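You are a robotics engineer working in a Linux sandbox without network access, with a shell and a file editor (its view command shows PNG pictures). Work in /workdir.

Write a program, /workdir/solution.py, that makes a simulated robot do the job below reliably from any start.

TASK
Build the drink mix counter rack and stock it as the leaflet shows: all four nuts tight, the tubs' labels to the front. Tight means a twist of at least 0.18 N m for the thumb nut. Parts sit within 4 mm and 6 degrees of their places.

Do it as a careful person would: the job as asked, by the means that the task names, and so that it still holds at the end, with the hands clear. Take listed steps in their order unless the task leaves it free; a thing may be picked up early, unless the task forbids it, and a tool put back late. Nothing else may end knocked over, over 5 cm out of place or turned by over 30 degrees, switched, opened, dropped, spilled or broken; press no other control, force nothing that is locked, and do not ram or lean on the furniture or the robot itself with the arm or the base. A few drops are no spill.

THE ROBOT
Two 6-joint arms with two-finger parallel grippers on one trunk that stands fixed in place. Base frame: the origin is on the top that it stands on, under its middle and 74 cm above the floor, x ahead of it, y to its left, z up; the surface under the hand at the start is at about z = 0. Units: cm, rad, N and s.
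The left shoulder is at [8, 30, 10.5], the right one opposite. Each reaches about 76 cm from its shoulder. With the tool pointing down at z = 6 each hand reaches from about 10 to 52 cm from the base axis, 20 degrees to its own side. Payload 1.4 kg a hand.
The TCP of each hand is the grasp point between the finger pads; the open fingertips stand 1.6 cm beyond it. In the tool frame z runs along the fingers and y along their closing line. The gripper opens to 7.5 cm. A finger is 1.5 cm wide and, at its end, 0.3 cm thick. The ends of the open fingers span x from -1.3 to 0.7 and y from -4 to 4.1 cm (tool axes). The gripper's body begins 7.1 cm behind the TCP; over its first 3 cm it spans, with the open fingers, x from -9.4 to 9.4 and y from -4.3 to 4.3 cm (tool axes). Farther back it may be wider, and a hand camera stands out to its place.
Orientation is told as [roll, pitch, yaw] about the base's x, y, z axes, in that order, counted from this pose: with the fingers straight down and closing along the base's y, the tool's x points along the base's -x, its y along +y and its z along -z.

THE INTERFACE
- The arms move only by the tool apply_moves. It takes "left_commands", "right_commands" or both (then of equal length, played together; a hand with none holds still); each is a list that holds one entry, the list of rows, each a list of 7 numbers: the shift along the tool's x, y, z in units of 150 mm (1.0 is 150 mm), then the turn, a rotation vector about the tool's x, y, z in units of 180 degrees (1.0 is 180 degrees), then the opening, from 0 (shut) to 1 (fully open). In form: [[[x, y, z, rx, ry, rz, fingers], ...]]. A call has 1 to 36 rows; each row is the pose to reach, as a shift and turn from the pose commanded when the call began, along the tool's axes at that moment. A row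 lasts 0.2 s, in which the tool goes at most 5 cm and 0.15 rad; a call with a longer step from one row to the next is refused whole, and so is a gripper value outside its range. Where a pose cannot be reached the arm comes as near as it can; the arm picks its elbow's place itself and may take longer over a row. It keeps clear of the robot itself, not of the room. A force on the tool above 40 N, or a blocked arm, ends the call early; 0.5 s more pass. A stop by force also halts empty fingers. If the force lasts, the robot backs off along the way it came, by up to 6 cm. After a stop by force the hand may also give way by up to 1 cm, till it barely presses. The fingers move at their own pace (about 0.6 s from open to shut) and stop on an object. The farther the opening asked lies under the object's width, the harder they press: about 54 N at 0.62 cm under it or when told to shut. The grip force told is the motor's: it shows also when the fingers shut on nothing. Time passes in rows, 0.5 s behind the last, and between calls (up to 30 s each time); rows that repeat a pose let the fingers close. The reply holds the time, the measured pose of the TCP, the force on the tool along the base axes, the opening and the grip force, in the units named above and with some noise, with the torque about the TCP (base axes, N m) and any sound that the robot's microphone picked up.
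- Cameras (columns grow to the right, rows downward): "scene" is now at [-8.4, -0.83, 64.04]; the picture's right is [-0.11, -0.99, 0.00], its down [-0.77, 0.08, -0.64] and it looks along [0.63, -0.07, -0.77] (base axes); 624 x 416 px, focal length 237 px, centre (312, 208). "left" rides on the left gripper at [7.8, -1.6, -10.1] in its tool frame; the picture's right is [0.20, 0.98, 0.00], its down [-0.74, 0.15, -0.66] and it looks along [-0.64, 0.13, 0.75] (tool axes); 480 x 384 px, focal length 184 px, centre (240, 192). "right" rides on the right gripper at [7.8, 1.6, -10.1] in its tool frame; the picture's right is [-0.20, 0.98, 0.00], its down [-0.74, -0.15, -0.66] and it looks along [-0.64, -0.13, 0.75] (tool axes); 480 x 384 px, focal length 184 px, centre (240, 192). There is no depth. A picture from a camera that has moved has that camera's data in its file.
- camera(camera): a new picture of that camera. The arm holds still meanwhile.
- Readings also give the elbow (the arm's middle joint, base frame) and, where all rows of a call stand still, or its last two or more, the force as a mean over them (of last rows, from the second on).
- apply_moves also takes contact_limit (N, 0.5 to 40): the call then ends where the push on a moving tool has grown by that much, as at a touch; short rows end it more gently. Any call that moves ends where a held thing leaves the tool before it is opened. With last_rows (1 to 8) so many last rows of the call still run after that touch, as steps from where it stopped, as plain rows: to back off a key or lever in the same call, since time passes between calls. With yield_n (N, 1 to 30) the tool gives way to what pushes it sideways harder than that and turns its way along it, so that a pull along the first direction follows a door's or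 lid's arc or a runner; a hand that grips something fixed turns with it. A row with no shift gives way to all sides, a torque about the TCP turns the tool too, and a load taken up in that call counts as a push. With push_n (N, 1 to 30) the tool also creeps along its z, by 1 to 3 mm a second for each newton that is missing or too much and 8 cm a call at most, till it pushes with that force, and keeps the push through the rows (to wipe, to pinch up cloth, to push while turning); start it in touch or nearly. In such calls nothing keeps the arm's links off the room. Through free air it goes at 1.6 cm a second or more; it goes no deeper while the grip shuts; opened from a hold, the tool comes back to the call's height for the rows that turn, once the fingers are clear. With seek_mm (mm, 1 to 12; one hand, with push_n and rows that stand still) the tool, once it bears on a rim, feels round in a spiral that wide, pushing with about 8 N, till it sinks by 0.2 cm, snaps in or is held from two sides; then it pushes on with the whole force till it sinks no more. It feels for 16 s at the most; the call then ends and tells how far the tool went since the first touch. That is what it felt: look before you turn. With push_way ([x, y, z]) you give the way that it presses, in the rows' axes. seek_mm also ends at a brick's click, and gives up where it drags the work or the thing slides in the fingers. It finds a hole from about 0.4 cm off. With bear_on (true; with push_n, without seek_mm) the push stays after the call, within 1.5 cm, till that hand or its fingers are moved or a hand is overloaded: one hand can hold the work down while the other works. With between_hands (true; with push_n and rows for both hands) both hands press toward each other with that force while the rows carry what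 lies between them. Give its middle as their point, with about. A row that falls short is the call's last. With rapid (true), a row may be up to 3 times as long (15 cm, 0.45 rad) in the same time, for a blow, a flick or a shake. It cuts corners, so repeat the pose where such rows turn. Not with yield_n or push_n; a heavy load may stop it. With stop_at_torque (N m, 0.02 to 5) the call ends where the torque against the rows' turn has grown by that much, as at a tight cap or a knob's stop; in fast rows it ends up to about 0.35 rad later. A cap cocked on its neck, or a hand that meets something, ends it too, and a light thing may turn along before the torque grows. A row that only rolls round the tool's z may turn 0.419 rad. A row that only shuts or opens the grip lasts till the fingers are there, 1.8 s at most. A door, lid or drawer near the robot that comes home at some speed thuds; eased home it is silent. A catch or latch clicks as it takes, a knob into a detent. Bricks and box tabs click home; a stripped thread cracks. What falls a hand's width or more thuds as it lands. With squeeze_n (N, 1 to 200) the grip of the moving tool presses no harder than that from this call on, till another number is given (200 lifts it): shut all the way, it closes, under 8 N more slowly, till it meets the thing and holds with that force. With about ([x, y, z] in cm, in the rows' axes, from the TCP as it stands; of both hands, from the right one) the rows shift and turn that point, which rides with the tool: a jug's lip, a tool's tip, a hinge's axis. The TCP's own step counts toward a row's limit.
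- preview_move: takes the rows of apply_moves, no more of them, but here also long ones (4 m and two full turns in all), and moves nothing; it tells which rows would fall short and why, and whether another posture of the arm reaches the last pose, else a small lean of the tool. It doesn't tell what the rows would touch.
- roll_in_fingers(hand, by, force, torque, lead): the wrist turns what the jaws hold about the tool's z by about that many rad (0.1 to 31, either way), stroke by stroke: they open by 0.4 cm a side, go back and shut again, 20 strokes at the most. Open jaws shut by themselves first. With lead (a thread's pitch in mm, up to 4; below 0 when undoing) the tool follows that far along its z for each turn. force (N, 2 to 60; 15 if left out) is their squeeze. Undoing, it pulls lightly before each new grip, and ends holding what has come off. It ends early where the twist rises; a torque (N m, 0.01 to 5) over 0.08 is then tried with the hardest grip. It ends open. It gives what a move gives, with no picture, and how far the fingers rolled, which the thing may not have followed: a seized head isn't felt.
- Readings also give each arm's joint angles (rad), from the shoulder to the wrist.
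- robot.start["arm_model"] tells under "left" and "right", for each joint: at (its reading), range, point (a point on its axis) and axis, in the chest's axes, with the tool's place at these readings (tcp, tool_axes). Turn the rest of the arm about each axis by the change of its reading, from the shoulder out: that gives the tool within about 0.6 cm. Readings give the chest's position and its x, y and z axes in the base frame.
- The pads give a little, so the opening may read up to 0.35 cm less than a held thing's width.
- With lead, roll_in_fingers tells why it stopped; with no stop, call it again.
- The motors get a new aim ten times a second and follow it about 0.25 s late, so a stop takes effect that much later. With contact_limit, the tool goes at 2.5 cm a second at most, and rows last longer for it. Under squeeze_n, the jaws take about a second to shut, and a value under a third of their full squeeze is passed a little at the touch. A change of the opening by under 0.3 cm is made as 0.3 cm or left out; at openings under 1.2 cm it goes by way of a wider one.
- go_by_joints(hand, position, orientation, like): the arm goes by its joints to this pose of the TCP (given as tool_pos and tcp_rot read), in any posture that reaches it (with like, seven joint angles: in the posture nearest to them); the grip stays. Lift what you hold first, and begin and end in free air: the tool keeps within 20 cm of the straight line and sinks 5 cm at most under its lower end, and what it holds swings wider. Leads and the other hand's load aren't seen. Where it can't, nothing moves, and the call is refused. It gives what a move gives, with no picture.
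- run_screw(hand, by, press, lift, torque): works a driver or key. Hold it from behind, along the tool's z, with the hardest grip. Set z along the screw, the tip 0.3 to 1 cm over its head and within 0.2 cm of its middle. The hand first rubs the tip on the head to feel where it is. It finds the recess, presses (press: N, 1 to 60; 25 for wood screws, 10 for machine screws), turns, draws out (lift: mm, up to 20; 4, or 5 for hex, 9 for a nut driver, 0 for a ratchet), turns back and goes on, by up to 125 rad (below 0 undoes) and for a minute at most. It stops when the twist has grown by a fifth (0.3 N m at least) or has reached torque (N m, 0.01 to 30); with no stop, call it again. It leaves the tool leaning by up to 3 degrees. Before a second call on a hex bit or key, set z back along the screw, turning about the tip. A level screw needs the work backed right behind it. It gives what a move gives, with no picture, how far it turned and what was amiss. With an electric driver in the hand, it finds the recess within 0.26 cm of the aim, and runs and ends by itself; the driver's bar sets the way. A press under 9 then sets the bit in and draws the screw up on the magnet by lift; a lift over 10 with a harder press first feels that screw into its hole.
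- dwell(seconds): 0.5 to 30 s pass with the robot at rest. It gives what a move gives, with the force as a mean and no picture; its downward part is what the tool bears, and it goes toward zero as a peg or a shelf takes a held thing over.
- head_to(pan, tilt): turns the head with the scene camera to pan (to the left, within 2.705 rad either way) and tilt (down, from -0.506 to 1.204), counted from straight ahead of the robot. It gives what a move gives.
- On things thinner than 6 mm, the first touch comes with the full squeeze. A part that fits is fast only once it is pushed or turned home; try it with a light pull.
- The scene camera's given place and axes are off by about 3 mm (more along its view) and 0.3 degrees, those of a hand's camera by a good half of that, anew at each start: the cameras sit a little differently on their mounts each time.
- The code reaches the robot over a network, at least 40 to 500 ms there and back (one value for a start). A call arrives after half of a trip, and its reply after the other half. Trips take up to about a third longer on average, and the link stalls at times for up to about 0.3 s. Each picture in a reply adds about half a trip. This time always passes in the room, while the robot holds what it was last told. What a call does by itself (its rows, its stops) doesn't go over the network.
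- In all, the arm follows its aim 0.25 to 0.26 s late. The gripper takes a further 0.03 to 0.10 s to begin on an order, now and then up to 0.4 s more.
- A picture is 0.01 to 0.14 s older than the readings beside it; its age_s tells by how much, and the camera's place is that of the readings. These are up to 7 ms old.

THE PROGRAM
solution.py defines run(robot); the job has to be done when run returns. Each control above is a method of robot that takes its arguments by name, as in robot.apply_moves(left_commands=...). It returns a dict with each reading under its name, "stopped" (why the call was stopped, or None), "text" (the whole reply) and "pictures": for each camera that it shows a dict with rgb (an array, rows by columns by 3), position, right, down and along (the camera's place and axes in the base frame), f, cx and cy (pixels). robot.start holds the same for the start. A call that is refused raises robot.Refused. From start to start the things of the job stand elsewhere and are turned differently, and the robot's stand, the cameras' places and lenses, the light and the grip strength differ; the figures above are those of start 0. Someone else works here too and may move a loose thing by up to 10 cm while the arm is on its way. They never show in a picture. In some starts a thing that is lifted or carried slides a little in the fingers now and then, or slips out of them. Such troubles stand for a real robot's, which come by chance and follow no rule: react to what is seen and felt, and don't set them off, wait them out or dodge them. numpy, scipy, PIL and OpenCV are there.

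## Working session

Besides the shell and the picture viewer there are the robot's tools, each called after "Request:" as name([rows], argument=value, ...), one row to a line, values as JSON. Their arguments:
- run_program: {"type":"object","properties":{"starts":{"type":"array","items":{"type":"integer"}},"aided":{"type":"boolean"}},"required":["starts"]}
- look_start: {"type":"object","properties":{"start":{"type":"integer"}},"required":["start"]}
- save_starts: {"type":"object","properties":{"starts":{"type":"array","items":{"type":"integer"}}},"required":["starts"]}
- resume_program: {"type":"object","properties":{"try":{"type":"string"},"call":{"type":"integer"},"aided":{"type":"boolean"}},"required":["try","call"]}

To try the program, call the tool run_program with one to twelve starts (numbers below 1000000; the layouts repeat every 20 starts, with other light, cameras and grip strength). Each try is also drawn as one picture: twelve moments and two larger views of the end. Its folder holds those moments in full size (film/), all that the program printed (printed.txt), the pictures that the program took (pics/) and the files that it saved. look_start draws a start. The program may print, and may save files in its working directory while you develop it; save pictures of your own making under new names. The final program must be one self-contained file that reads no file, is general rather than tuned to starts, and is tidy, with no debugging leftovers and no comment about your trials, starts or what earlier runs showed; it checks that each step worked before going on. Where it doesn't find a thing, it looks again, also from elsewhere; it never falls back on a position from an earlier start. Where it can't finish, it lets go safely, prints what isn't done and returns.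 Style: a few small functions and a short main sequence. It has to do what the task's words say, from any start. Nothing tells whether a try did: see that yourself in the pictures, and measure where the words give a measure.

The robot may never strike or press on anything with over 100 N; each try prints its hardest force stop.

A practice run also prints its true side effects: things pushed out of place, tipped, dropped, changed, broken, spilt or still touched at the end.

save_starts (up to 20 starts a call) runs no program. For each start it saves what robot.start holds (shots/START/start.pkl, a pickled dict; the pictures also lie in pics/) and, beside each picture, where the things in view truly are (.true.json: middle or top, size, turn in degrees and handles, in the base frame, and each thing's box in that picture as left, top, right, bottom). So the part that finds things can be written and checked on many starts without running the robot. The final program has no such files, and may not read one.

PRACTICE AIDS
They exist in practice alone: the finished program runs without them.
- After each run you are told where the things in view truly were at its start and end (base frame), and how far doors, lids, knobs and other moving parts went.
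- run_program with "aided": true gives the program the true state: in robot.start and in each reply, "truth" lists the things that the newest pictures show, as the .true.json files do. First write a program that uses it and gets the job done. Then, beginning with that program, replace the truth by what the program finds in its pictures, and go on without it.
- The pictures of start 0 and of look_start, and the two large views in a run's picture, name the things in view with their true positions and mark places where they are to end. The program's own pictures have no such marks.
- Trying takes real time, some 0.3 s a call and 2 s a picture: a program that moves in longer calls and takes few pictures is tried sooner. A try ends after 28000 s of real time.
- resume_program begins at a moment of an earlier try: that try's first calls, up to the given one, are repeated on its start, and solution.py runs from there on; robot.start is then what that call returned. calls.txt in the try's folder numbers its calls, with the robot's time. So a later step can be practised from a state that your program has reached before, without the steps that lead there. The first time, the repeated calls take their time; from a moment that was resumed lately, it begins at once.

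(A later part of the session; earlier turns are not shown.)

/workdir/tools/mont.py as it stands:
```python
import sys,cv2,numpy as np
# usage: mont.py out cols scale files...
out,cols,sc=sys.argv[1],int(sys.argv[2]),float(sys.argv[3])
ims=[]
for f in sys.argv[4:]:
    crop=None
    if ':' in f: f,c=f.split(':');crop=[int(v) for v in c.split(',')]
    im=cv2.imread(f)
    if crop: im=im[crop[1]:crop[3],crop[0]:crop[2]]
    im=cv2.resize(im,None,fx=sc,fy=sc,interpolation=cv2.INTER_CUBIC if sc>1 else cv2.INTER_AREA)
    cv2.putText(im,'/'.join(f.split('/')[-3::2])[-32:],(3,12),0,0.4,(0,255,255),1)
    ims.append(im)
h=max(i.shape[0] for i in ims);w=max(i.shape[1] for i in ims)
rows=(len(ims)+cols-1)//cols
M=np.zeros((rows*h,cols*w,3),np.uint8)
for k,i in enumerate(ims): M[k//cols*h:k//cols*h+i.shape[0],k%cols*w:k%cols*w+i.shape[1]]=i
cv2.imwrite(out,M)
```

View /workdir/view/m.png

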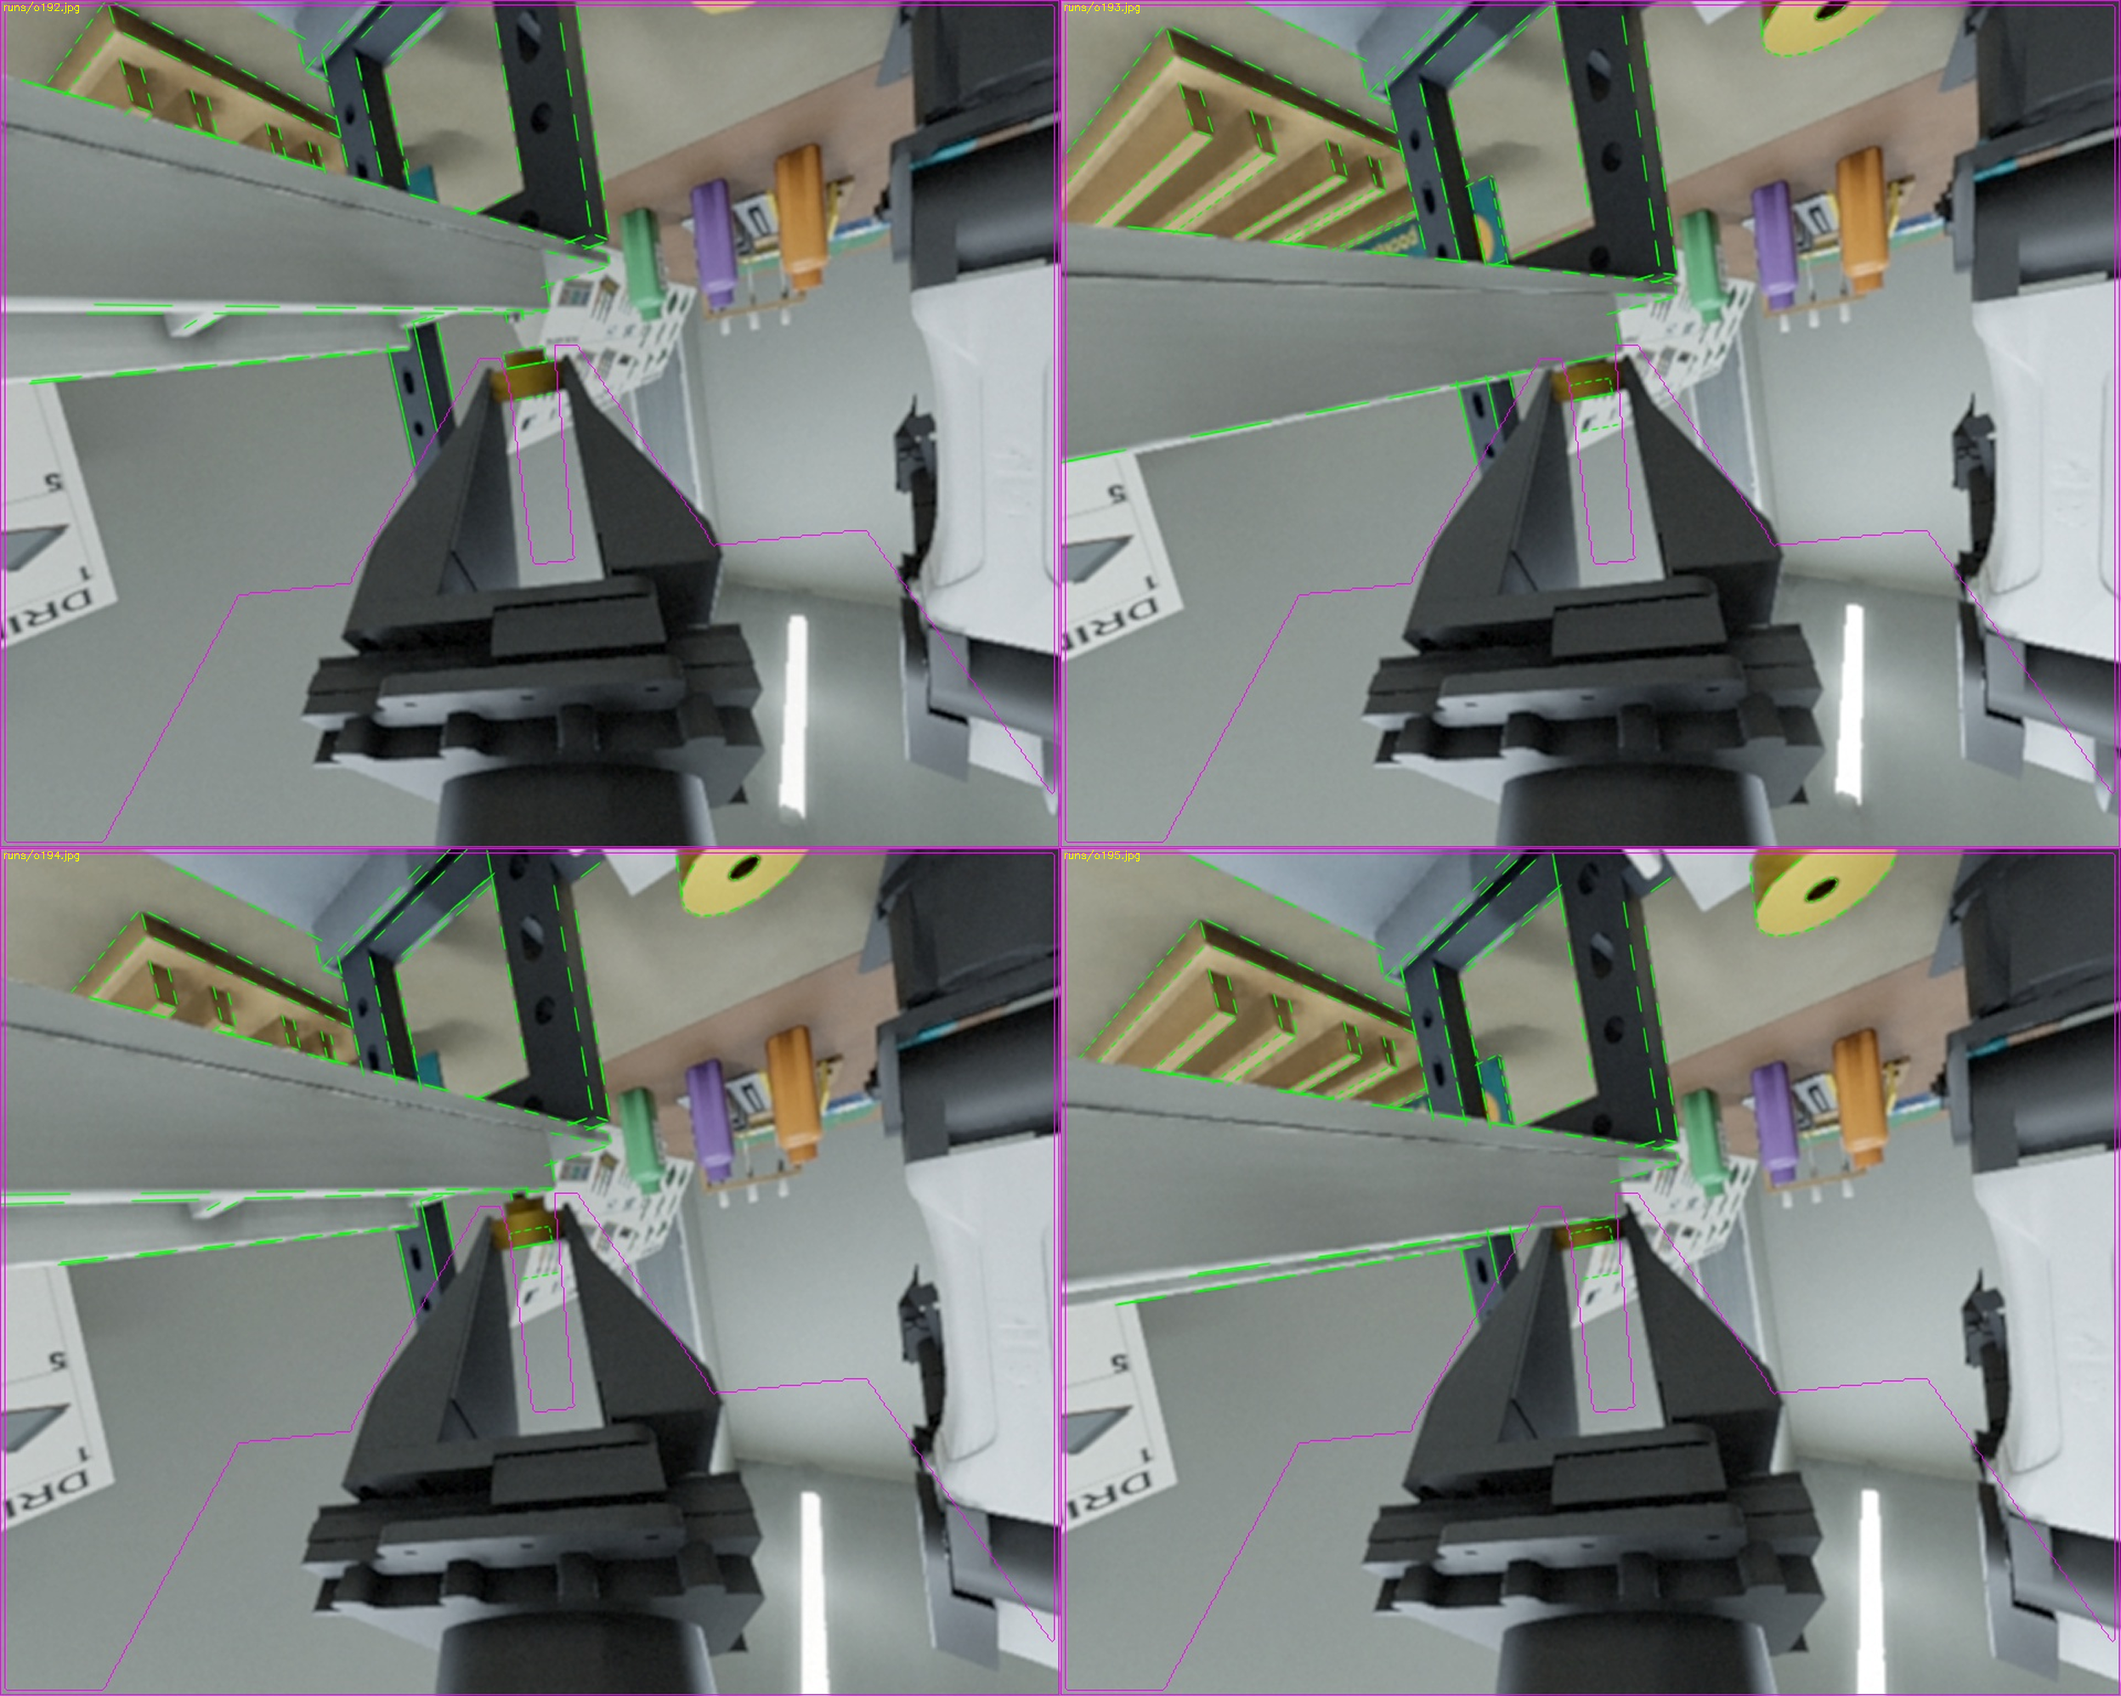

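```bash
cd /workdir && cat src/d_world.py | sed -n 1,275p; ls runs/052_start2127 | grep -v "^o[0-9]" ; cat runs/052_start2127/printed.txt | tail -20
```

```text
# ---------------------------------------------------------------- the scene

ON_TABLE = spread((0.5, 0.5, 0.03), (0.1, 0.1, 2))
TUMBLED = spread(0.6, 9)
SLIDING = spread((0.2, 0.05, 1.0), (1.2, 7, 1.2))
ASKEW = {"frame": spread((0.3, 1.2, 0.5), (5, 4, 1.5)), "sign": spread((1.5, 0.3, 0.6), (6, 4, 1.5)),
         "shelf": spread((0.3, 0.3, 0.6), (4, 3, 1.5)), "tub": TUMBLED}
JOINT_LEVERS = np.array([35, 35, 25, 18, 18, 8])
POLE = Shape(rounds=[(0.5, 0, 4.8, 0, 2.5), (0, 0, 2.5, 0, 65)])
ARM_PLATE = Shape([[(-3.7, 3.7), (-10.2, 10.2), (0, 0.6)]], rounds=[(0, 0, 5.5, 0, 9)])
LEAFLET = Shape([[(0, 15), (-24, 26), (0, 35)]], spacing=20)
RIGHT_OF_US = Shape([[(12, 70), (-40, 0), (0, 7)], [(52, 70), (-40, 0), (0, 32)]], spacing=20)
LEFT_OF_US = Shape([[(-5, 60), (3, 40), (0, 13)], [(30, 60), (5, 40), (0, 32)]], spacing=20)


class World:
    """The robot, the parts that have been found, and what else stands in the way."""

    def __init__(self, robot):
        self.robot, self.belief = robot, Belief()
        self.head = Head(self.belief)
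        self.arms = self.left, self.right = [Arm(robot, self.belief, side) for side in ("left", "right")]
        self.things, self.right_end, self.left_end, self.surveyed, self.troubles = [], -60, 58, False, 0
        self.fixtures = {arm.side: (ARM_PLATE, shift(*arm.pivots[0, :2])) for arm in self.arms}
        self.fixtures["pole"] = POLE, np.eye(4)

    def add(self, kind, local, sigma=ON_TABLE, parent=None, flavour=None):
        self.things.append(Thing(self.belief, kind, local, sigma, parent, flavour))
        return self.things[-1]

    def all(self, kind, flavour=None):
        return [t for t in self.things if t.kind == kind and flavour in (None, t.flavour)]

    def the(self, kind):
        return self.all(kind)[0]

    def at(self, kind, T):
        """The part of this kind that is at about that pose's place, if any."""
        return next((t for t in self.all(kind) if not t.lost and norm(t.place() - T[:3, 3]) < 2), None)

    def loose(self, kind, flavour=None):
        return [t for t in self.all(kind, flavour) if not t.placed]

    def other(self, arm):
        return self.left if arm is self.right else self.right

    def solids(self, without=()):
        return [(t.shape, t.pose()) for t in self.things if t not in without and not t.lost]

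    def view(self, owner):
        return owner.view(self.robot.camera(camera=owner.side)["pictures"][owner.side])

    def balls_in(self, view):
        return np.concatenate([arm.balls(arm.q, arm.gap)[0, :LIMBS - 4 if arm is view.owner else None]
                               for arm in self.arms])

    def sight(self, view):
        """A function that makes a thing's Sighting in this view."""
        balls = self.balls_in(view)
        return lambda thing: Sighting(view, thing, self.solids(), balls)

    def study(self, view, wanted=()):
        """Fits first the things that are well known, then each of the others, and those that have shifted."""
        sight, things = self.sight(view), [t for t in self.things if not t.lost]
        sure = [t for t in things if t not in wanted and t.doubt() < 0.45] or things
        seen = fit(self.belief, sight, sure)
        for thing in [*wanted, *[t for t in things if t not in wanted]]:
            if thing not in sure:
                seen |= fit(self.belief, sight, [thing])
            if thing in seen and isinstance(thing.parent, Arm):
                seen |= self.second_guess(sight, seen[thing], SLIDING, 0.08)
            elif thing in seen and thing in wanted and thing.kind in ASKEW and thing.parent:
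                seen |= (self.second_guess(sight, seen[thing], 2 * thing.play, 0.1)
                         or self.second_guess(sight, seen[thing], ASKEW[thing.kind], 0.15, 6 * thing.shape.round))
            elif thing in seen and not seen[thing].fits and (thing in wanted or seen[thing].plain()):
                seen |= self.second_guess(sight, seen[thing], thing.play, 0.2)
        for thing, sighting in seen.items():
            thing.confirmed |= sighting.quality > 0.7 and sighting.plain()
            if thing.kind == "tub" and sighting.fits:
                read_label(self, view, thing)
        return seen

    def second_guess(self, sight, sighting, sigma, better, lean=0):
        """Takes it that the part has shifted by about sigma, if it then fits the picture that much better and
        leans by at least so many degrees."""
        thing, means, cov = sighting.thing, self.belief.means(), self.belief.cov.copy()
        needed = max(0.65, sighting.quality + max(better, 7 / sighting.count))
        if needed < 0.97:
            thing.loosen(sigma)
            again = fit(self.belief, sight, [thing], needed).get(thing)
            if (again and again.fits and again.quality * again.count > sighting.quality * sighting.count + 4
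                    and lean_of(thing.pose()) >= lean * DEG):
                return {thing: again}
        self.belief.set_means(means)
        self.belief.cov = cov
        return {}

    def load(self, arm):
        return [t for t in self.things if t.rides_on(arm) and not t.lost]

    def gaps(self, balls, without=(), cap=8.0):
        """For each row of balls, its least distance from the parts and fixtures, up to the cap."""
        solids, flat = [*self.solids(without), *self.fixtures.values()], balls.reshape(-1, 4)
        least = np.full(len(flat), cap)
        apart = cdist([carry(T, shape.centre) for shape, T in solids], flat[:, :3]) - flat[:, 3]
        for (shape, T), distances in zip(solids, apart):
            near = np.flatnonzero(distances < cap + shape.radius)
            if len(near):
                least[near] = np.minimum(least[near], shape.distance(carry(inv(T), flat[near, :3])) - flat[near, 3])
        return least.reshape(balls.shape[:2]).min(1)

    def clearance(self, arm, Q, gap=None, without=(), bare=False, cap=8.0):
        """For each row of angles, how near the arm comes to anything; if bare, without its load and the other arm."""
        load, other = self.load(arm), self.other(arm)
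        whole = arm.balls(Q, arm.gap if gap is None else gap)
        balls, T, least = whole[:, 3:], arm.poses(Q), arm.own_gaps(Q, whole)
        if not bare:
            others = other.outlines(other.q, other.balls(other.q, other.gap))
            least = np.minimum(least, arm_gaps(arm.outlines(Q, whole), others))
        if load and not bare:
            points = np.concatenate([carry(t.mean, t.shape.points) for t in load])
            points = np.pad(points @ T[:, :3, :3].transpose(0, 2, 1) + T[:, None, :3, 3], ((0, 0), (0, 0), (0, 1)))
            least = np.min([least, ball_gaps(points, whole[:, :7]), ball_gaps(points[:, ::3], others[0]) - 1.5], axis=0)
            balls = np.concatenate([balls, points], 1)
        least = np.minimum(least, (balls[..., 2] - balls[..., 3]).min(1) + 0.1)
        return np.minimum(least, self.gaps(balls, [*without, *load], cap))

    def route(self, arm, goal, margin):
        """The corners of a free way to these motor angles, or None. A load goes low and level."""
        def clearance(Q):
            return np.minimum(self.clearance(arm, Q, cap=margin), 60 * arm.room(Q) + margin)

        def clearance_in_lane(Q):
            return np.minimum(clearance(Q), lane.room(Q) + margin)

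        def samples():
            scatter = RANDOM.normal((0, -0.1, 0, -0.05, 0, 0), (0.35, 0.35, 0.35, 0.4, 0.3, 0.6), (3000, 6))
            nodes = between_rows(arm.q, goal, RANDOM.random(3000)) + scatter * RANDOM.uniform(0.3, 1.5, (3000, 1))
            nodes = np.concatenate([arm.raised(arm.q), arm.raised(goal), nodes])
            T = arm.nominal(nodes)
            return nodes[(arm.room(nodes) > 0.02) & (T[:, 2, 3] < 48) & (T[:, 2, 2] < 0)]

        for lane in [Lane(arm, goal, leeway) for leeway in (4, 7, 10, 15) if self.load(arm)]:
            finder = WayFinder(arm.q, goal, JOINT_LEVERS, clearance_in_lane, margin)
            if (way := finder.find(lambda: lane.draw_in(samples()), 8)) is not None:
                return way
        return WayFinder(arm.q, goal, JOINT_LEVERS, clearance, margin).find(samples)

    def go(self, arm, goals, margin=2.8):
        """Goes to the first of these sets of motor angles to which there is a way. Tells if there was one."""
        for _ in range(3):
            corners = next((way for goal in goals if (way := self.route(arm, goal, margin)) is not None), None)
            if corners is None:
                return False
            stopped = arm.travel(corners[1:], 3 if self.load(arm) else 3.8)
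            if stopped != OUT_OF_REACH:
                break
        if stopped:
            raise Trouble(f"the {arm.side} arm was stopped on its way: {stopped}")
        return True

    def park(self, arm):
        """Swings the arm aside; if the other one shuts it in, that one first."""
        if not arm.is_parked() and not self.go(arm, arm.solve(arm.parked())[0], 3):
            if not [self.go(each, each.solve(each.parked())[0], 2) for each in (self.other(arm), arm)][1]:
                raise Trouble(f"the {arm.side} arm finds no way aside")

    def work_with(self, arm):
        self.park(self.other(arm))
        return arm

    def fence(self, right, left):
        """Takes it that the neighbours' things begin at these values of y."""
        self.fixtures |= {"right of us": (RIGHT_OF_US, shift(y=right)), "left of us": (LEFT_OF_US, shift(y=left))}


def between_rows(start, end, parts):
    return start + np.outer(parts, end - start)


class Lane:
    """Where a load may go on its way to the goal: `leeway` higher than need be, and thrice as many degrees aslant."""

    def __init__(self, arm, goal, leeway):
        self.arm, self.ends, self.leeway = arm, arm.poses(np.array([arm.q, goal])), leeway

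    def ceiling(self, T):
        heights, away = self.ends[:, 2, 3], cdist(T[:, :2, 3], self.ends[:, :2, 3])
        ramps = heights + self.leeway - 2 - 0.6 * np.maximum(0, away - 8 - 1.5 * self.leeway)
        return np.maximum(heights.min() + self.leeway, ramps.max(1))

    def room(self, Q):
        T, ups = self.arm.poses(Q), self.ends[:, 2, :3]
        slant = (cdist(T[:, 2, :3], ups).sum(1) - norm(ups[0] - ups[1])) / 2
        return np.minimum(self.ceiling(T) - T[:, 2, 3], (4 * self.leeway * DEG - slant) * 15)

    def draw_in(self, Q):
        """Motor angles near these that are in the lane."""
        T = self.arm.poses(Q)
        ups = between_rows(*self.ends[:, 2, :3], RANDOM.random(len(T)))
        righting = np.cross(ups, T[:, 2, :3]) * (1 - self.leeway / 15 * RANDOM.random((len(T), 1)))
        T[:, :3, :3] = T[:, :3, :3] @ Rotation.from_rotvec(righting).as_matrix()
        outward = T[:, :2, 3] - self.arm.pivots[0, :2]
        T[:, :2, 3] += outward * (RANDOM.uniform(13, 46, len(T)) / norm(outward, axis=1) - 1)[:, None]
        T[:, 2, 3] = self.ceiling(T) - self.leeway * RANDOM.random(len(T)) ** 2
        Q, room = self.arm.solve(T)
        return np.r_[Q[room > 0.02], [self.arm.q]]


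class WayFinder:
    """Grows a tree of straight ways from either end till the two meet, asking for less room the longer it takes."""
    STEP, BATCH = 1.5, 30

    def __init__(self, start, goal, weights, clearance, margin):
        self.ends, self.weights, self.clearance, self.margin = np.array([start, goal]), weights, clearance, margin
        self.at_ends = np.minimum(clearance(self.ends), margin) - 0.1

    def lengths(self, some, others):
        return cdist(some * self.weights, others * self.weights) + 1e-6

    def safety(self, points):
        """1 where the margin is kept, or as much of it as a near end allows; less where it is not."""
        gaps = self.clearance(points)
        gained = (gaps[:, None] - self.at_ends) / (0.12 * self.lengths(points, self.ends))
        return np.minimum(1, np.maximum(gaps / self.margin, gained.max(1)))

    def safety_along(self, a, b):
        return self.safety(np.linspace(a, b, int(norm((b - a) * self.weights) / self.STEP) + 3)[1:])

    def grow(self, tree, targets, least, steps):
        """Lengthens the ways of the tree that end nearest to the targets, toward them. Returns the new ways."""
        stems = [tree[k] for k in self.lengths(targets, np.array([way[-1] for way in tree])).argmin(1)]
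        points, going = np.array([way[-1] for way in stems]), np.arange(len(targets))
        for _ in range(steps):
            rest = targets[going] - points[going]
            length = norm(rest * self.weights, axis=1) + 1e-9
            ahead = points[going] + rest * np.minimum(1, self.STEP / length)[:, None]
            safe = self.safety(ahead) >= least
            points[going[safe]] = ahead[safe]
            going = going[safe & (length > self.STEP)]
            if not len(going):
                break
        ways = [[*stem, point] if (point != stem[-1]).any() else stem for stem, point in zip(stems, points)]
        tree += ways
        return ways

    def shorten(self, way, least):
        """Leaves out corners where that makes the way shorter and no less safe."""
        way = np.array(way)
        costs = self.lengths(way, way) + 6
        for a, b in itertools.combinations(range(len(way)), 2):
            safety = self.safety_along(way[a], way[b])
            costs[a, b] = costs[b, a] = costs[a, b] + 15 * (1 - safety).sum() + 500 * (safety.min() < 0.9 * least)
        previous, kept = dijkstra(costs, indices=len(way) - 1, return_predecessors=True)[1], [0]
        while kept[-1] != len(way) - 1:
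            kept.append(previous[kept[-1]])
        return way[kept]

    def find(self, samples, rounds=36):
        """The corners of a way, or None. samples() gives the points that the trees grow toward."""
        if self.safety_along(*self.ends).min() == 1:
            return self.ends
        trees, samples = [[[end]] for end in self.ends], samples()
        for k, side in itertools.product(range(rounds), (0, 1)):
            least = max(0.3, 1 - k / 24)
            targets = samples.take(range(k * self.BATCH, (k + 1) * self.BATCH), 0, mode="wrap")
            grown = self.grow(trees[side], targets, least, 14)
            met = self.grow(trees[1 - side], np.array([way[-1] for way in grown]), least, 200)
            ways = [a + b[-2::-1] for a, b in zip(grown, met) if np.allclose(a[-1], b[-1])]
            if ways:
                way = min(ways, key=lambda way: norm(np.diff(way, axis=0) * self.weights, axis=1).sum())
                return self.shorten(way[::1 - 2 * side], least)
        return None
calls.txt
dev.txt
film
film.png
moves.txt
pics
printed.txt
solution.py
state_fit_shelf.pkl
state_look_around.pkl
state_set_base.pkl
checkpoint look_around 40 122.0
checkpoint set_base 110 245.9
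checkpoint fit_shelf 278 509.7
A trouble in set_nut: the left arm was stopped on its way: the held thing left the tool (on purpose).
A trouble in set_nut: the left arm was stopped on its way: the held thing left the tool (on purpose).
A trouble in set_nut: the right arm was stopped on its way: the held thing left the tool (on purpose).
A trouble in set_nut: the nut has been moved.
A trouble in set_nut: the fingers do not get round the nut.
A trouble in set_nut: the nut does not go in.
A trouble in set_nut: the nut has been moved.
A trouble in set_nut: the nut has been moved.
A trouble in set_nut: the nut was not at its place.
A trouble in set_nut: the nut has been moved.
A trouble in set_nut: the fingers missed the nut.
A trouble in set_nut: the nut has been moved.
A trouble in set_nut: the nut has been moved.
```

```bash
cd /workdir && awk '/\[384 /,/\[421 /' runs/052_start2127/dev.txt | cut -c1-230 | head -70
```

```text
[384 744s]    plan inf staging 4.82 ('right', array([ 26.  , -24.15,   0.46]), 41)
[384 744s] move_on_table nut@[15.77 -2.15  6.4 ] right
[386 786s] close_in right nut@[15.77 -2.15  6.4 ]
[390 797s]   o131 right d0.03,0.17 fit 985/1024 nut:39:0.46 nut[ 0.52 -0.36  0.55] y97 t93.8/0 base[0.65 0.01 0.04] y1 t0.1/0
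[390 797s] search nut@[15.77 -2.15  6.4 ] 13 True
[390 797s]   -> True
[390 797s]   o132 right d0.01,0.02 fit 1025/1025 nut:33:0.82 nut[0.61 0.02 0.02] y40 t0.0/0 base[0.65 0.01 0.04] y1 t0.1/0
[390 797s] TROUBLE set_nut the nut has been moved 
[390 797s] recover
[390 797s]    opened  3.71
[391 800s]    backed 
[391 800s] set_nut -1 lower
[391 800s]    plan 1.47 ('right', 10)
[391 800s] close_in right nut@[15.61 -2.48  5.07]
[394 805s]   o133 right d0.02,0.12 fit 546/546 nut:49:0.90 nut[0.62 0.   0.01] y40 t0.0/0 base[0.65 0.02 0.04] y1 t0.1/0
[396 806s]   o134 right d0.04,0.10 fit 342/342 nut:49:0.96 nut[ 0.61 -0.01  0.01] y40 t0.0/0 base[0.65 0.02 0.04] y1 t0.1/0
[400 812s] TROUBLE set_nut the fingers do not get round the nut 
[400 812s] recover
[400 812s]    opened  3.71
[401 814s]    backed 
[401 814s] set_nut -1 lower
[401 814s]    plan 1.15 ('left', 0)
[403 824s] close_in left nut@[15.61 -2.51  5.06]
[407 836s]   o135 left d0.09,0.19 fit 576/576 nut:47:0.91 nut[ 0.62 -0.02  0.02] y40 t0.0/0 base[0.65 0.02 0.04] y1 t0.1/0
[409 838s]   o136 left d0.03,0.07 fit 442/442 nut:47:0.91 nut[ 0.62 -0.03  0.02] y40 t0.0/0 base[0.65 0.02 0.03] y1 t0.1/0
[413 848s]   o137 left d0.04,0.15 fit 210/410 shelf:65:0.11 shelf:94:0.37 nut:31:0.81 nut[0.53 0.   0.29] y38 t1.1/0 base[0.65 0.02 0.04] y1 t0.1/0
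[413 848s] carry_over left nut@[15.64 -2.48  7.14] 0
[415 851s]   o138 left d0.02,0.13 fit 553/715 nut:59:0.00 nut:59:0.41 nut:31:0.87 nut[0.55 0.05 0.23] y38 t1.3/4 base[0.65 0.02 0.03] y1 t0.1/0
[415 851s] search nut@[19.81 13.63  1.51] 13 True
[415 851s]   -> True
[415 851s] enter left nut@[16.45  7.96  8.88]
[417 853s]   o139 left d0.03,0.13 fit 592/623 nut:31:0.94 nut[ 0.56 -0.02  0.18] y38 t1.2/3 base[0.65 0.02 0.04] y1 t0.1/0
[420 856s]    hover [-0.05  0.05  0.46] [ 0.06  0.04  0.46  0.07 -0.09  0.03]
[422 857s]   o140 left d0.02,0.10 fit 562/600 nut:31:0.90 nut[ 0.59 -0.02  0.14] y38 t0.4/2 base[0.65 0.02 0.04] y1 t0.1/0
[422 857s]    down  [-0.05  0.1   0.42] [ 0.11  0.02  0.42 -0.19 -0.35 -0.01]
[425 860s]   o141 left d0.04,0.12 fit 560/600 nut:31:0.97 nut[ 0.52 -0.02  0.16] y38 t0.4/1 base[0.65 0.02 0.03] y1 t0.1/0
[428 863s]    hover [ 0.07 -0.15  0.46] [-0.16 -0.03  0.46  0.15  0.35  0.04]
[430 864s]   o142 left d0.06,0.12 fit 557/598 nut:31:1.00 nut[0.57 0.05 0.1 ] y38 t1.4/1 base[0.65 0.02 0.03] y1 t0.1/0
[430 864s]    down  [ 0.03 -0.16  0.38] [-0.16  0.01  0.38 -0.12  1.4   0.18]
[433 866s]   o143 left d0.02,0.10 fit 560/593 nut:31:0.94 nut[0.55 0.01 0.22] y38 t0.9/2 base[0.65 0.02 0.03] y1 t0.1/0
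[436 869s]    hover [-0.05  0.27  0.46] [ 0.28 -0.02  0.46 -0.06 -0.46  0.18]
[438 870s]   o144 left d0.05,0.19 fit 557/592 nut:31:0.94 nut[0.55 0.01 0.12] y38 t0.3/1 base[0.65 0.02 0.03] y1 t0.1/0
[438 870s]    down  [0.01 0.32 0.4 ] [ 0.31 -0.1   0.4  -0.32 -0.09  0.07]
[441 873s]   o145 left d0.04,0.11 fit 564/605 nut:31:0.94 nut[0.58 0.02 0.16] y38 t0.4/1 base[0.65 0.02 0.03] y1 t0.1/0
[444 876s]    hover [0.06 0.01 0.42] [-0.   -0.06  0.42  0.11  0.23 -0.17]
[446 877s]   o146 left d0.02,0.05 fit 562/603 nut:31:0.94 nut[0.57 0.01 0.1 ] y38 t0.4/1 base[0.65 0.02 0.03] y1 t0.1/0
[446 877s]    down  [0.03 0.02 0.38] [ 0.01 -0.03  0.38  0.18  0.32 -0.01]
[449 880s]   o147 left d0.02,0.10 fit 520/608 nut:47:0.47 nut:31:0.94 nut[ 0.55 -0.    0.17] y38 t0.1/1 base[0.65 0.02 0.03] y1 t0.2/0
[452 883s]    hover [-0.   -0.05  0.39] [-0.05  0.02  0.39 -0.48  0.27 -0.23]
[454 884s]   o148 left d0.04,0.20 fit 561/603 nut:31:0.94 nut[ 0.53 -0.02  0.09] y38 t1.1/1 base[0.65 0.02 0.03] y1 t0.2/0
[454 884s]    down  [ 0.   -0.01  0.37] [-0.01  0.    0.37 -0.56  0.95  0.27]
[457 886s]   o149 left d0.02,0.07 fit 562/603 nut:31:0.94 nut[0.52 0.05 0.16] y38 t0.3/1 base[0.65 0.02 0.03] y1 t0.2/0
[460 889s]    hover [ 0.06 -0.05  0.42] [-0.07 -0.04  0.42  0.23  0.04  0.15]
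[462 891s]   o150 left d0.03,0.17 fit 565/606 nut:31:0.94 nut[0.52 0.05 0.08] y38 t0.4/1 base[0.65 0.02 0.03] y1 t0.2/0
[462 891s]    down  [-0.02 -0.04  0.36] [-0.03  0.03  0.36  0.01  0.38 -0.04]
[465 893s]   o151 left d0.02,0.11 fit 569/610 nut:31:0.94 nut[0.55 0.06 0.16] y38 t0.4/1 base[0.65 0.02 0.03] y1 t0.2/0
[468 896s]    hover [0.05 0.02 0.43] [ 0.01 -0.06  0.43 -0.14  0.49  0.13]
[470 897s]   o152 left d0.02,0.12 fit 565/607 nut:31:0.94 nut[ 0.54 -0.01  0.09] y38 t1.1/1 base[0.65 0.02 0.03] y1 t0.2/0
[470 897s]    down  [ 0.   -0.    0.37] [-0.   -0.    0.37 -0.09  1.12 -0.03]
[473 900s]   o153 left d0.01,0.13 fit 565/605 nut:31:0.94 nut[0.52 0.06 0.15] y38 t0.6/1 base[0.65 0.02 0.03] y1 t0.2/0
[476 902s]    hover [-0.01 -0.07  0.43] [-0.06  0.03  0.43 -0.17 -0.02  0.05]
[478 904s]   o154 left d0.03,0.14 fit 560/601 nut:31:0.97 nut[0.52 0.04 0.2 ] y38 t0.4/1 base[0.65 0.02 0.03] y1 t0.2/0
[478 904s]    down  [-0.02 -0.04  0.38] [-0.04  0.03  0.38 -0.28  0.32  0.08]
[481 906s]   o155 left d0.02,0.07 fit 508/597 nut:48:0.46 nut:31:0.94 nut[0.55 0.05 0.13] y38 t0.7/1 base[0.65 0.02 0.03] y1 t0.2/0
[484 909s]    hover [ 0.04 -0.07  0.41] [-0.07 -0.02  0.41  0.21  0.13 -0.11]
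[486 911s]   o156 left d0.04,0.11 fit 445/599 base:111:0.55 nut:31:0.94 nut[0.53 0.07 0.17] y38 t1.0/1 base[0.66 0.02 0.03] y1 t0.2/0
[486 911s]    down  [-0.   -0.03  0.36] [-0.03  0.01  0.36  0.22  0.97 -0.04]
[489 913s]   o157 left d0.01,0.09 fit 563/604 nut:31:0.97 nut[ 0.51 -0.02  0.15] y38 t0.3/1 base[0.66 0.02 0.03] y1 t0.2/0
[492 916s]    hover [-0.06  0.01  0.42] [ 0.03  0.05  0.42 -0.24  0.4  -0.03]
[494 917s]   o158 left d0.04,0.21 fit 561/605 nut:31:0.94 nut[0.48 0.01 0.18] y38 t1.2/1 base[0.66 0.02 0.03] y1 t0.2/0
```

```bash
cd /workdir && python3 tools/mont.py view/m.png 3 0.9 runs/052_start2127/o13[4-9].jpg
```

```text
(no output)
```

View /workdir/view/m.png

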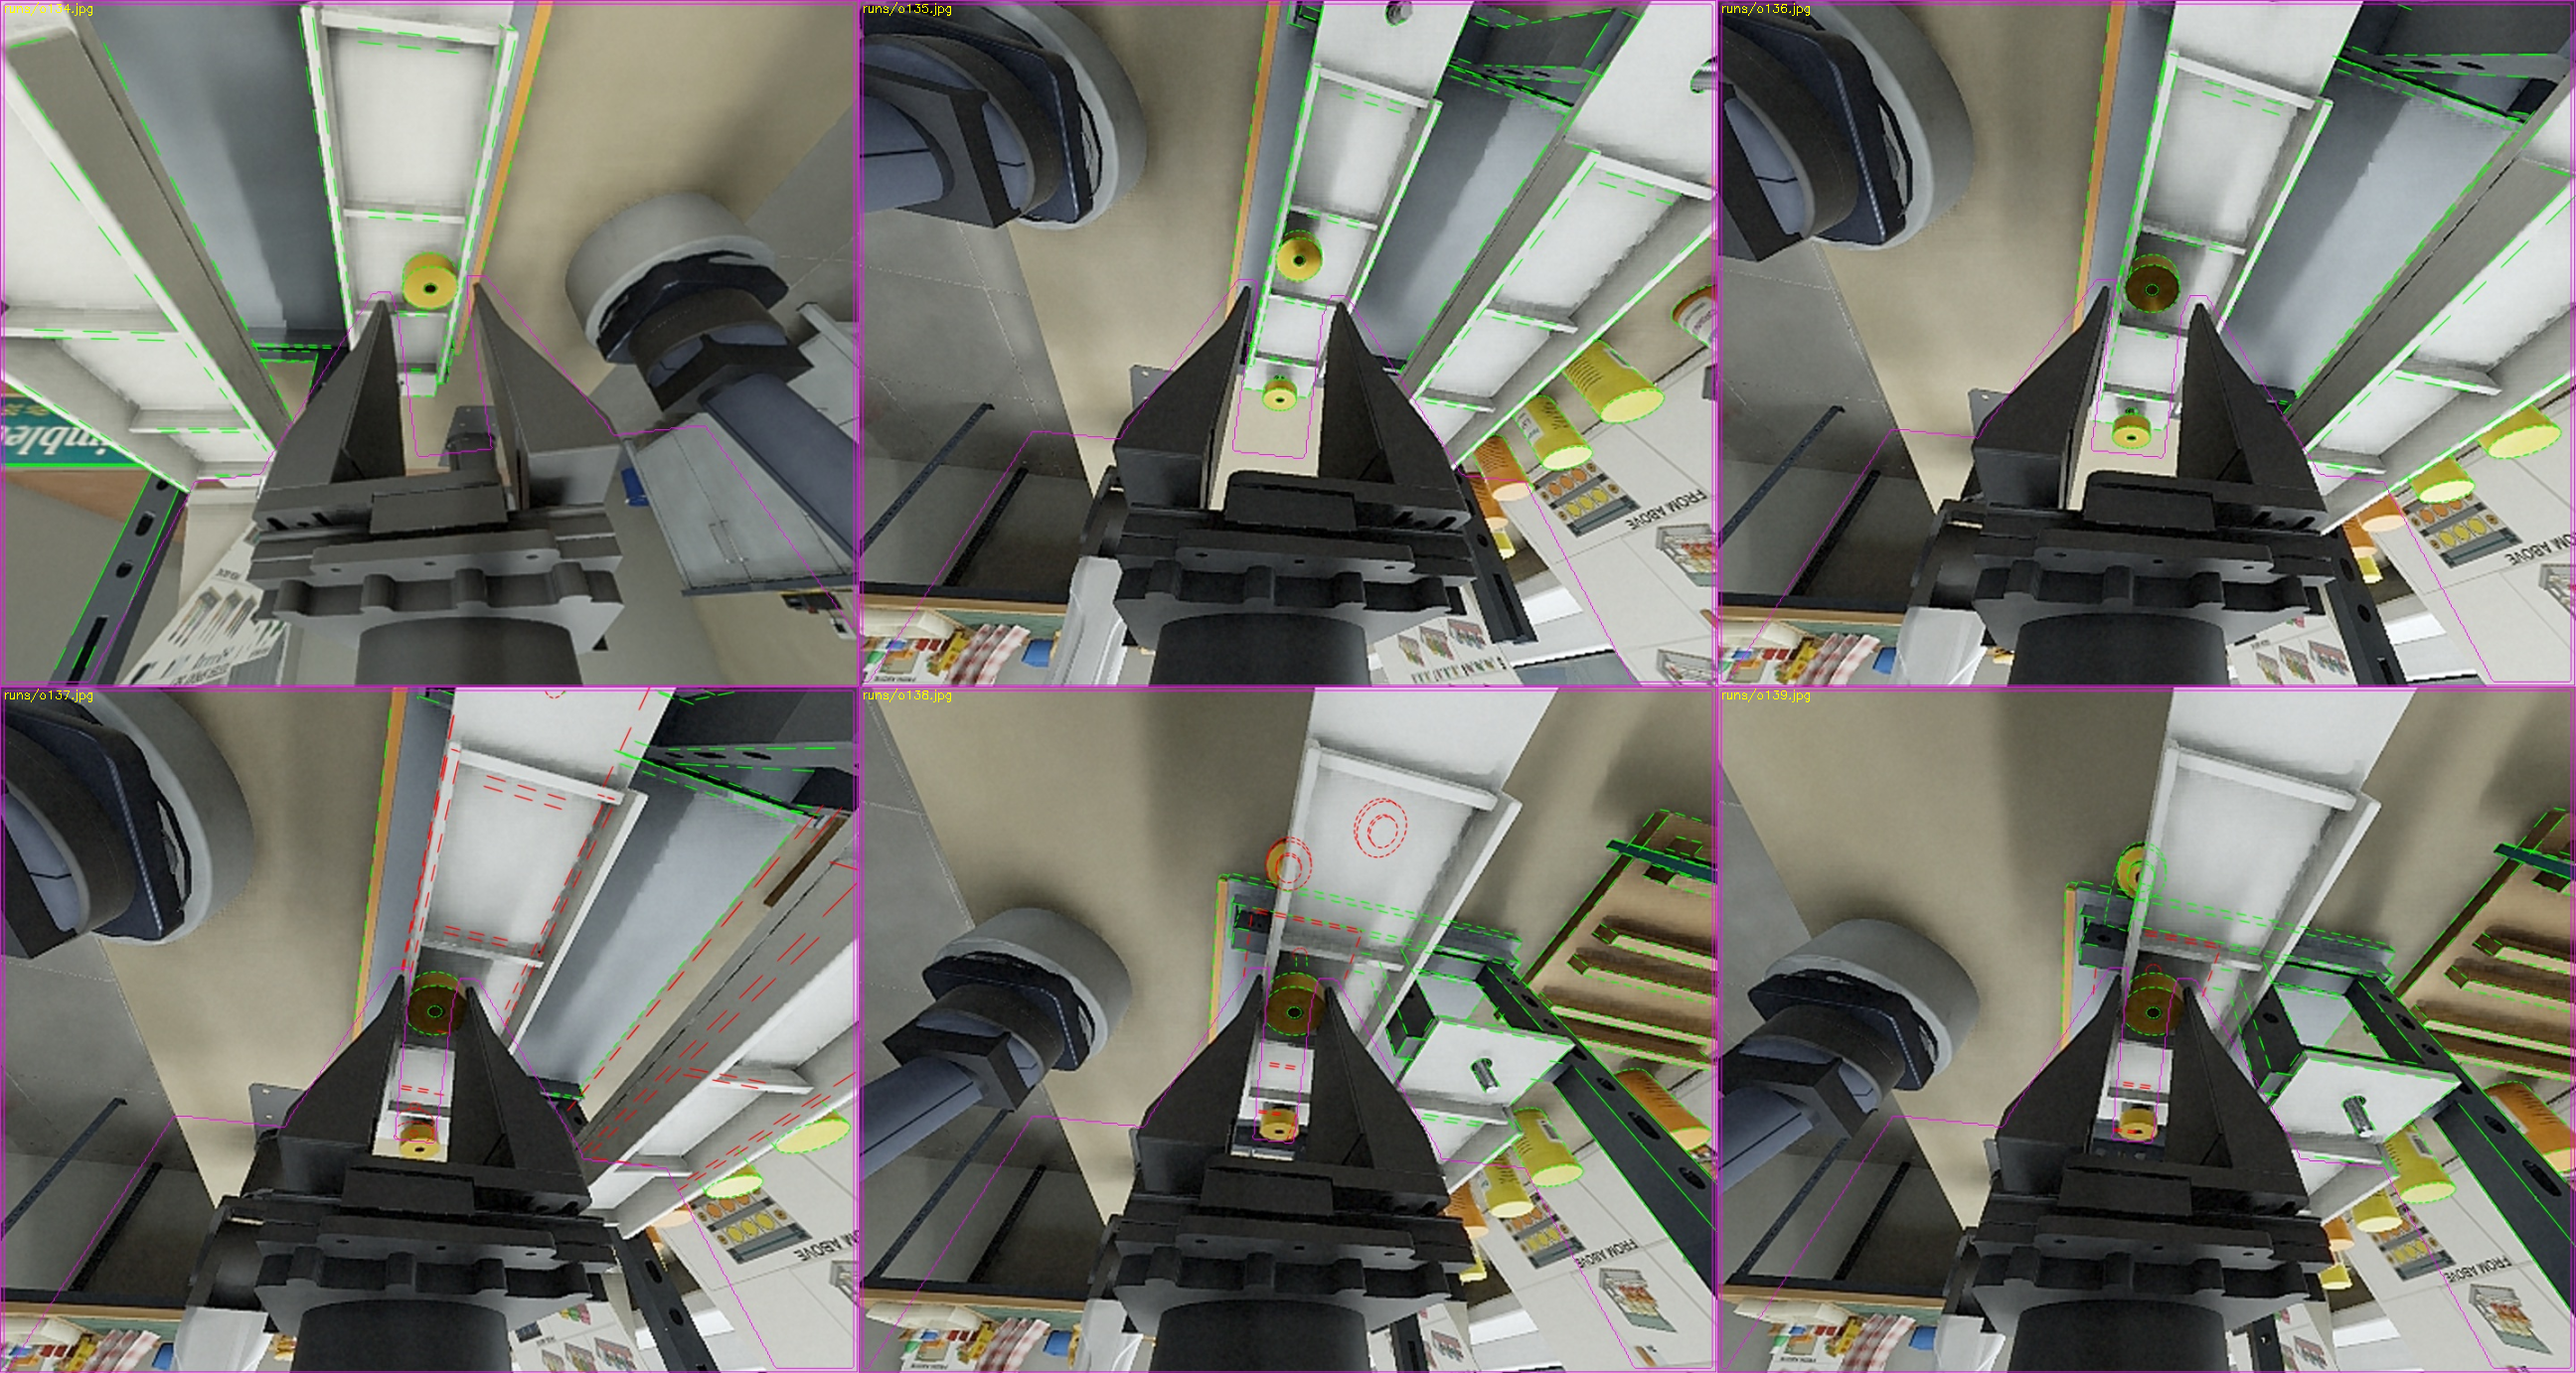

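```bash
cd /workdir && grep -n "def resting" -A8 src/*.py; grep -n "def advance" -A22 src/c_arm.py; grep -n "def distance" -A16 src/a_shapes.py; grep -n '"shelf"\|"nut"\|SHELF_FLOOR *=\|SHELF_FLOOR,' src/a_shapes.py; grep -n "def balls" -A14 src/c_arm.py; grep -n "FINGER" src/c_arm.py | head; grep -n "RESTS" -A4 src/e_find.py | head -20
```

```text
src/a_shapes.py:254:def resting(shape, rest):
src/a_shapes.py-255-    return shift(z=-carry(rest, shape.middles)[:, 2].min()) @ rest
src/a_shapes.py-256-
src/a_shapes.py-257-
src/a_shapes.py-258-def upright(T):
src/a_shapes.py-259-    return lean_of(T) < 15 * DEG
src/a_shapes.py-260-
src/a_shapes.py-261-
src/a_shapes.py-262-def flat(T):
337:    def advance(self, target):
338-        """Goes slowly toward a pose that may be blocked. The soft joints keep the push gentle."""
339-        self.slide(target, 0.4, free=False)
340-
341-    def miss(self, target, lever=8.0):
342-        way = to_twist(inv(self.pose()) @ target)
343-        return np.hypot(norm(way[:3]), lever * norm(way[3:]))
344-
345-    def settle(self, target, within=0.06, lever=8.0):
346-        """Corrects the pose till it is that near to the target, or three times."""
347-        for _ in range(3):
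348-            if self.miss(target, lever) > within:
349-                self.slide(target)
350-                if self.is_held_up():
351-                    return
352-
353-    def grip(self, gap, force=200):
354-        self.opening = min(gap, FULL_GAP)
355-        self.send([self.q + self.lead], squeeze_n=force)
356-
357-
358-def move(aims, **options):
359-    """One call in which each arm gets a row for each of its sets of angles. Returns why it was stopped, or None."""
185:    def distance(self, points):
186-        """From each point to the shape; below zero inside."""
187-        def combined(a, b):
188-            return np.sqrt(np.maximum(a, 0) ** 2 + np.maximum(b, 0) ** 2) + np.minimum(np.maximum(a, b), 0)
189-
190-        x, y, z = abs(np.float32(points.T)[:, None] - self.blocks[:3]) - self.blocks[3:6]
191-        return combined(combined(x, y) - self.blocks[6], z).min(0)
192-
193-    def filling(self, spacing):
194-        """Points that stand for the shape when it is moved among others."""
195-        grids = [itertools.product(*[np.linspace(a, b, int((b - a) / spacing) + 2) for a, b in zip(low, high)])
196-                 for low, high in zip(self.low, self.high)]
197-        walls = [(x + r * np.cos(a), y + r * np.sin(a), z) for x, y, r, *ends in self.rounds
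198-                 for a in np.arange(8) * np.pi / 4 for z in np.linspace(*ends, 3)]
199-        points = np.array([*itertools.chain(*grids), *self.middles, *walls])
200-        return points[np.unique(np.round(points / spacing * 1.3), axis=0, return_index=True)[1]]
201-
209:SHELF_FLOOR, POCKET = 0.4, 5.35
225:    "shelf": Shape([[(-12.5, 12.5), (-2.8, 2.8), (0, SHELF_FLOOR)]]
231:    "nut": Shape(rounds=[(0, 0, 1.27, 0.51, NUT_HEIGHT), (0, 0, 0.69, 0, 0.51)], rims=[(0, 0, 0.28, NUT_HEIGHT)]),
245:RESTS = {"base": [turn()], "holder": [turn()], "shelf": [turn()], "sign": [],
247:         "nut": [turn(x=-tilt * DEG) for tilt in (0, 41.5, 90, 104, 180)], "tub": [turn(), turn(x=-88.6 * DEG)]}
250:           "shelf": [turn(*tilts * DEG) for tilts in np.array([(22, 0), (-22, 0), (0, 16), (0, -16)])],
199:    def balls(self, Q, gap):
200-        """Balls (x, y, z, radius) that stand for the arm, for each row of angles. The fingers' come last."""
201-        moves = self.true_links(np.atleast_2d(Q))
202-        points, axes = self.joint_lines(moves)
203-        shoulder, elbow, wrist, motor = points[:, 1], points[:, 2], points[:, 3], points[:, 4]
204-        forearm = elbow + moves[:, 2, :3, :3] @ self.forearm_offset()
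205-        limbs = [(shoulder + t * (elbow - shoulder), 4.2) for t in (0, 0.25, 0.5, 0.75)] + [(elbow, 5.5)]
206-        limbs += [(forearm + t * (wrist - forearm), 4.0) for t in (0, 0.2, 0.4, 0.6, 0.8, 1)]
207-        out = axes[:, 4] * self.sign
208-        limbs += [(motor + 0.5 * out, 3.3), (motor + 2.8 * out, 3.8), ((motor + wrist) / 2 + 1.7 * out, 2.7)]
209-        fingers = FINGER_BALLS + [0, gap / 2, 0, 0]
210-        hand = np.r_[BODY_BALLS, [(*carry(self.mount, (0, 0, -1.2)), 1.9)], fingers, fingers * [1, -1, 1, 1]]
211-        T = moves[:, 5] @ self.tool
212-        centres = np.concatenate([np.stack([p for p, _ in limbs], 1),
213-                                  hand[:, :3] @ T[:, :3, :3].transpose(0, 2, 1) + T[:, None, :3, 3]], 1)
9:FINGER_HULL = np.array([(x, y, TIP + 0.05) for x in (-0.6, 0.6) for y in (0, 0.3)]
13:FINGER_BALLS = np.array([(x, 0.7 * r - 0.05, z, r) for z, ends, count, r in (
21:OUTLINE = np.r_[2:LIMBS + len(BODY_BALLS) + 1, [-k - n for k in (1, 1 + len(FINGER_BALLS)) for n in (0, 4, 10, 16, 21)]]
209:        fingers = FINGER_BALLS + [0, gap / 2, 0, 0]
249:        finger = FINGER_HULL + [0, gap / 2, 0]
162:    rests = RESTS[thing.kind] + LEANING.get(thing.kind, []) if anyhow else RESTS[thing.kind][:1]
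163-    alike = ("nut", "tub", "holder") if thing.kind == "nut" else ("nut", "tub")
164-    known = [t for t in world.things if anyhow and t.kind in alike and t is not thing and not t.lost]
165-    colours, sight, belief = Colours(world, view, known), world.sight(view), world.belief
166-    group, last = [t for t in world.things if t.rides_on(thing)], thing.pose()
```

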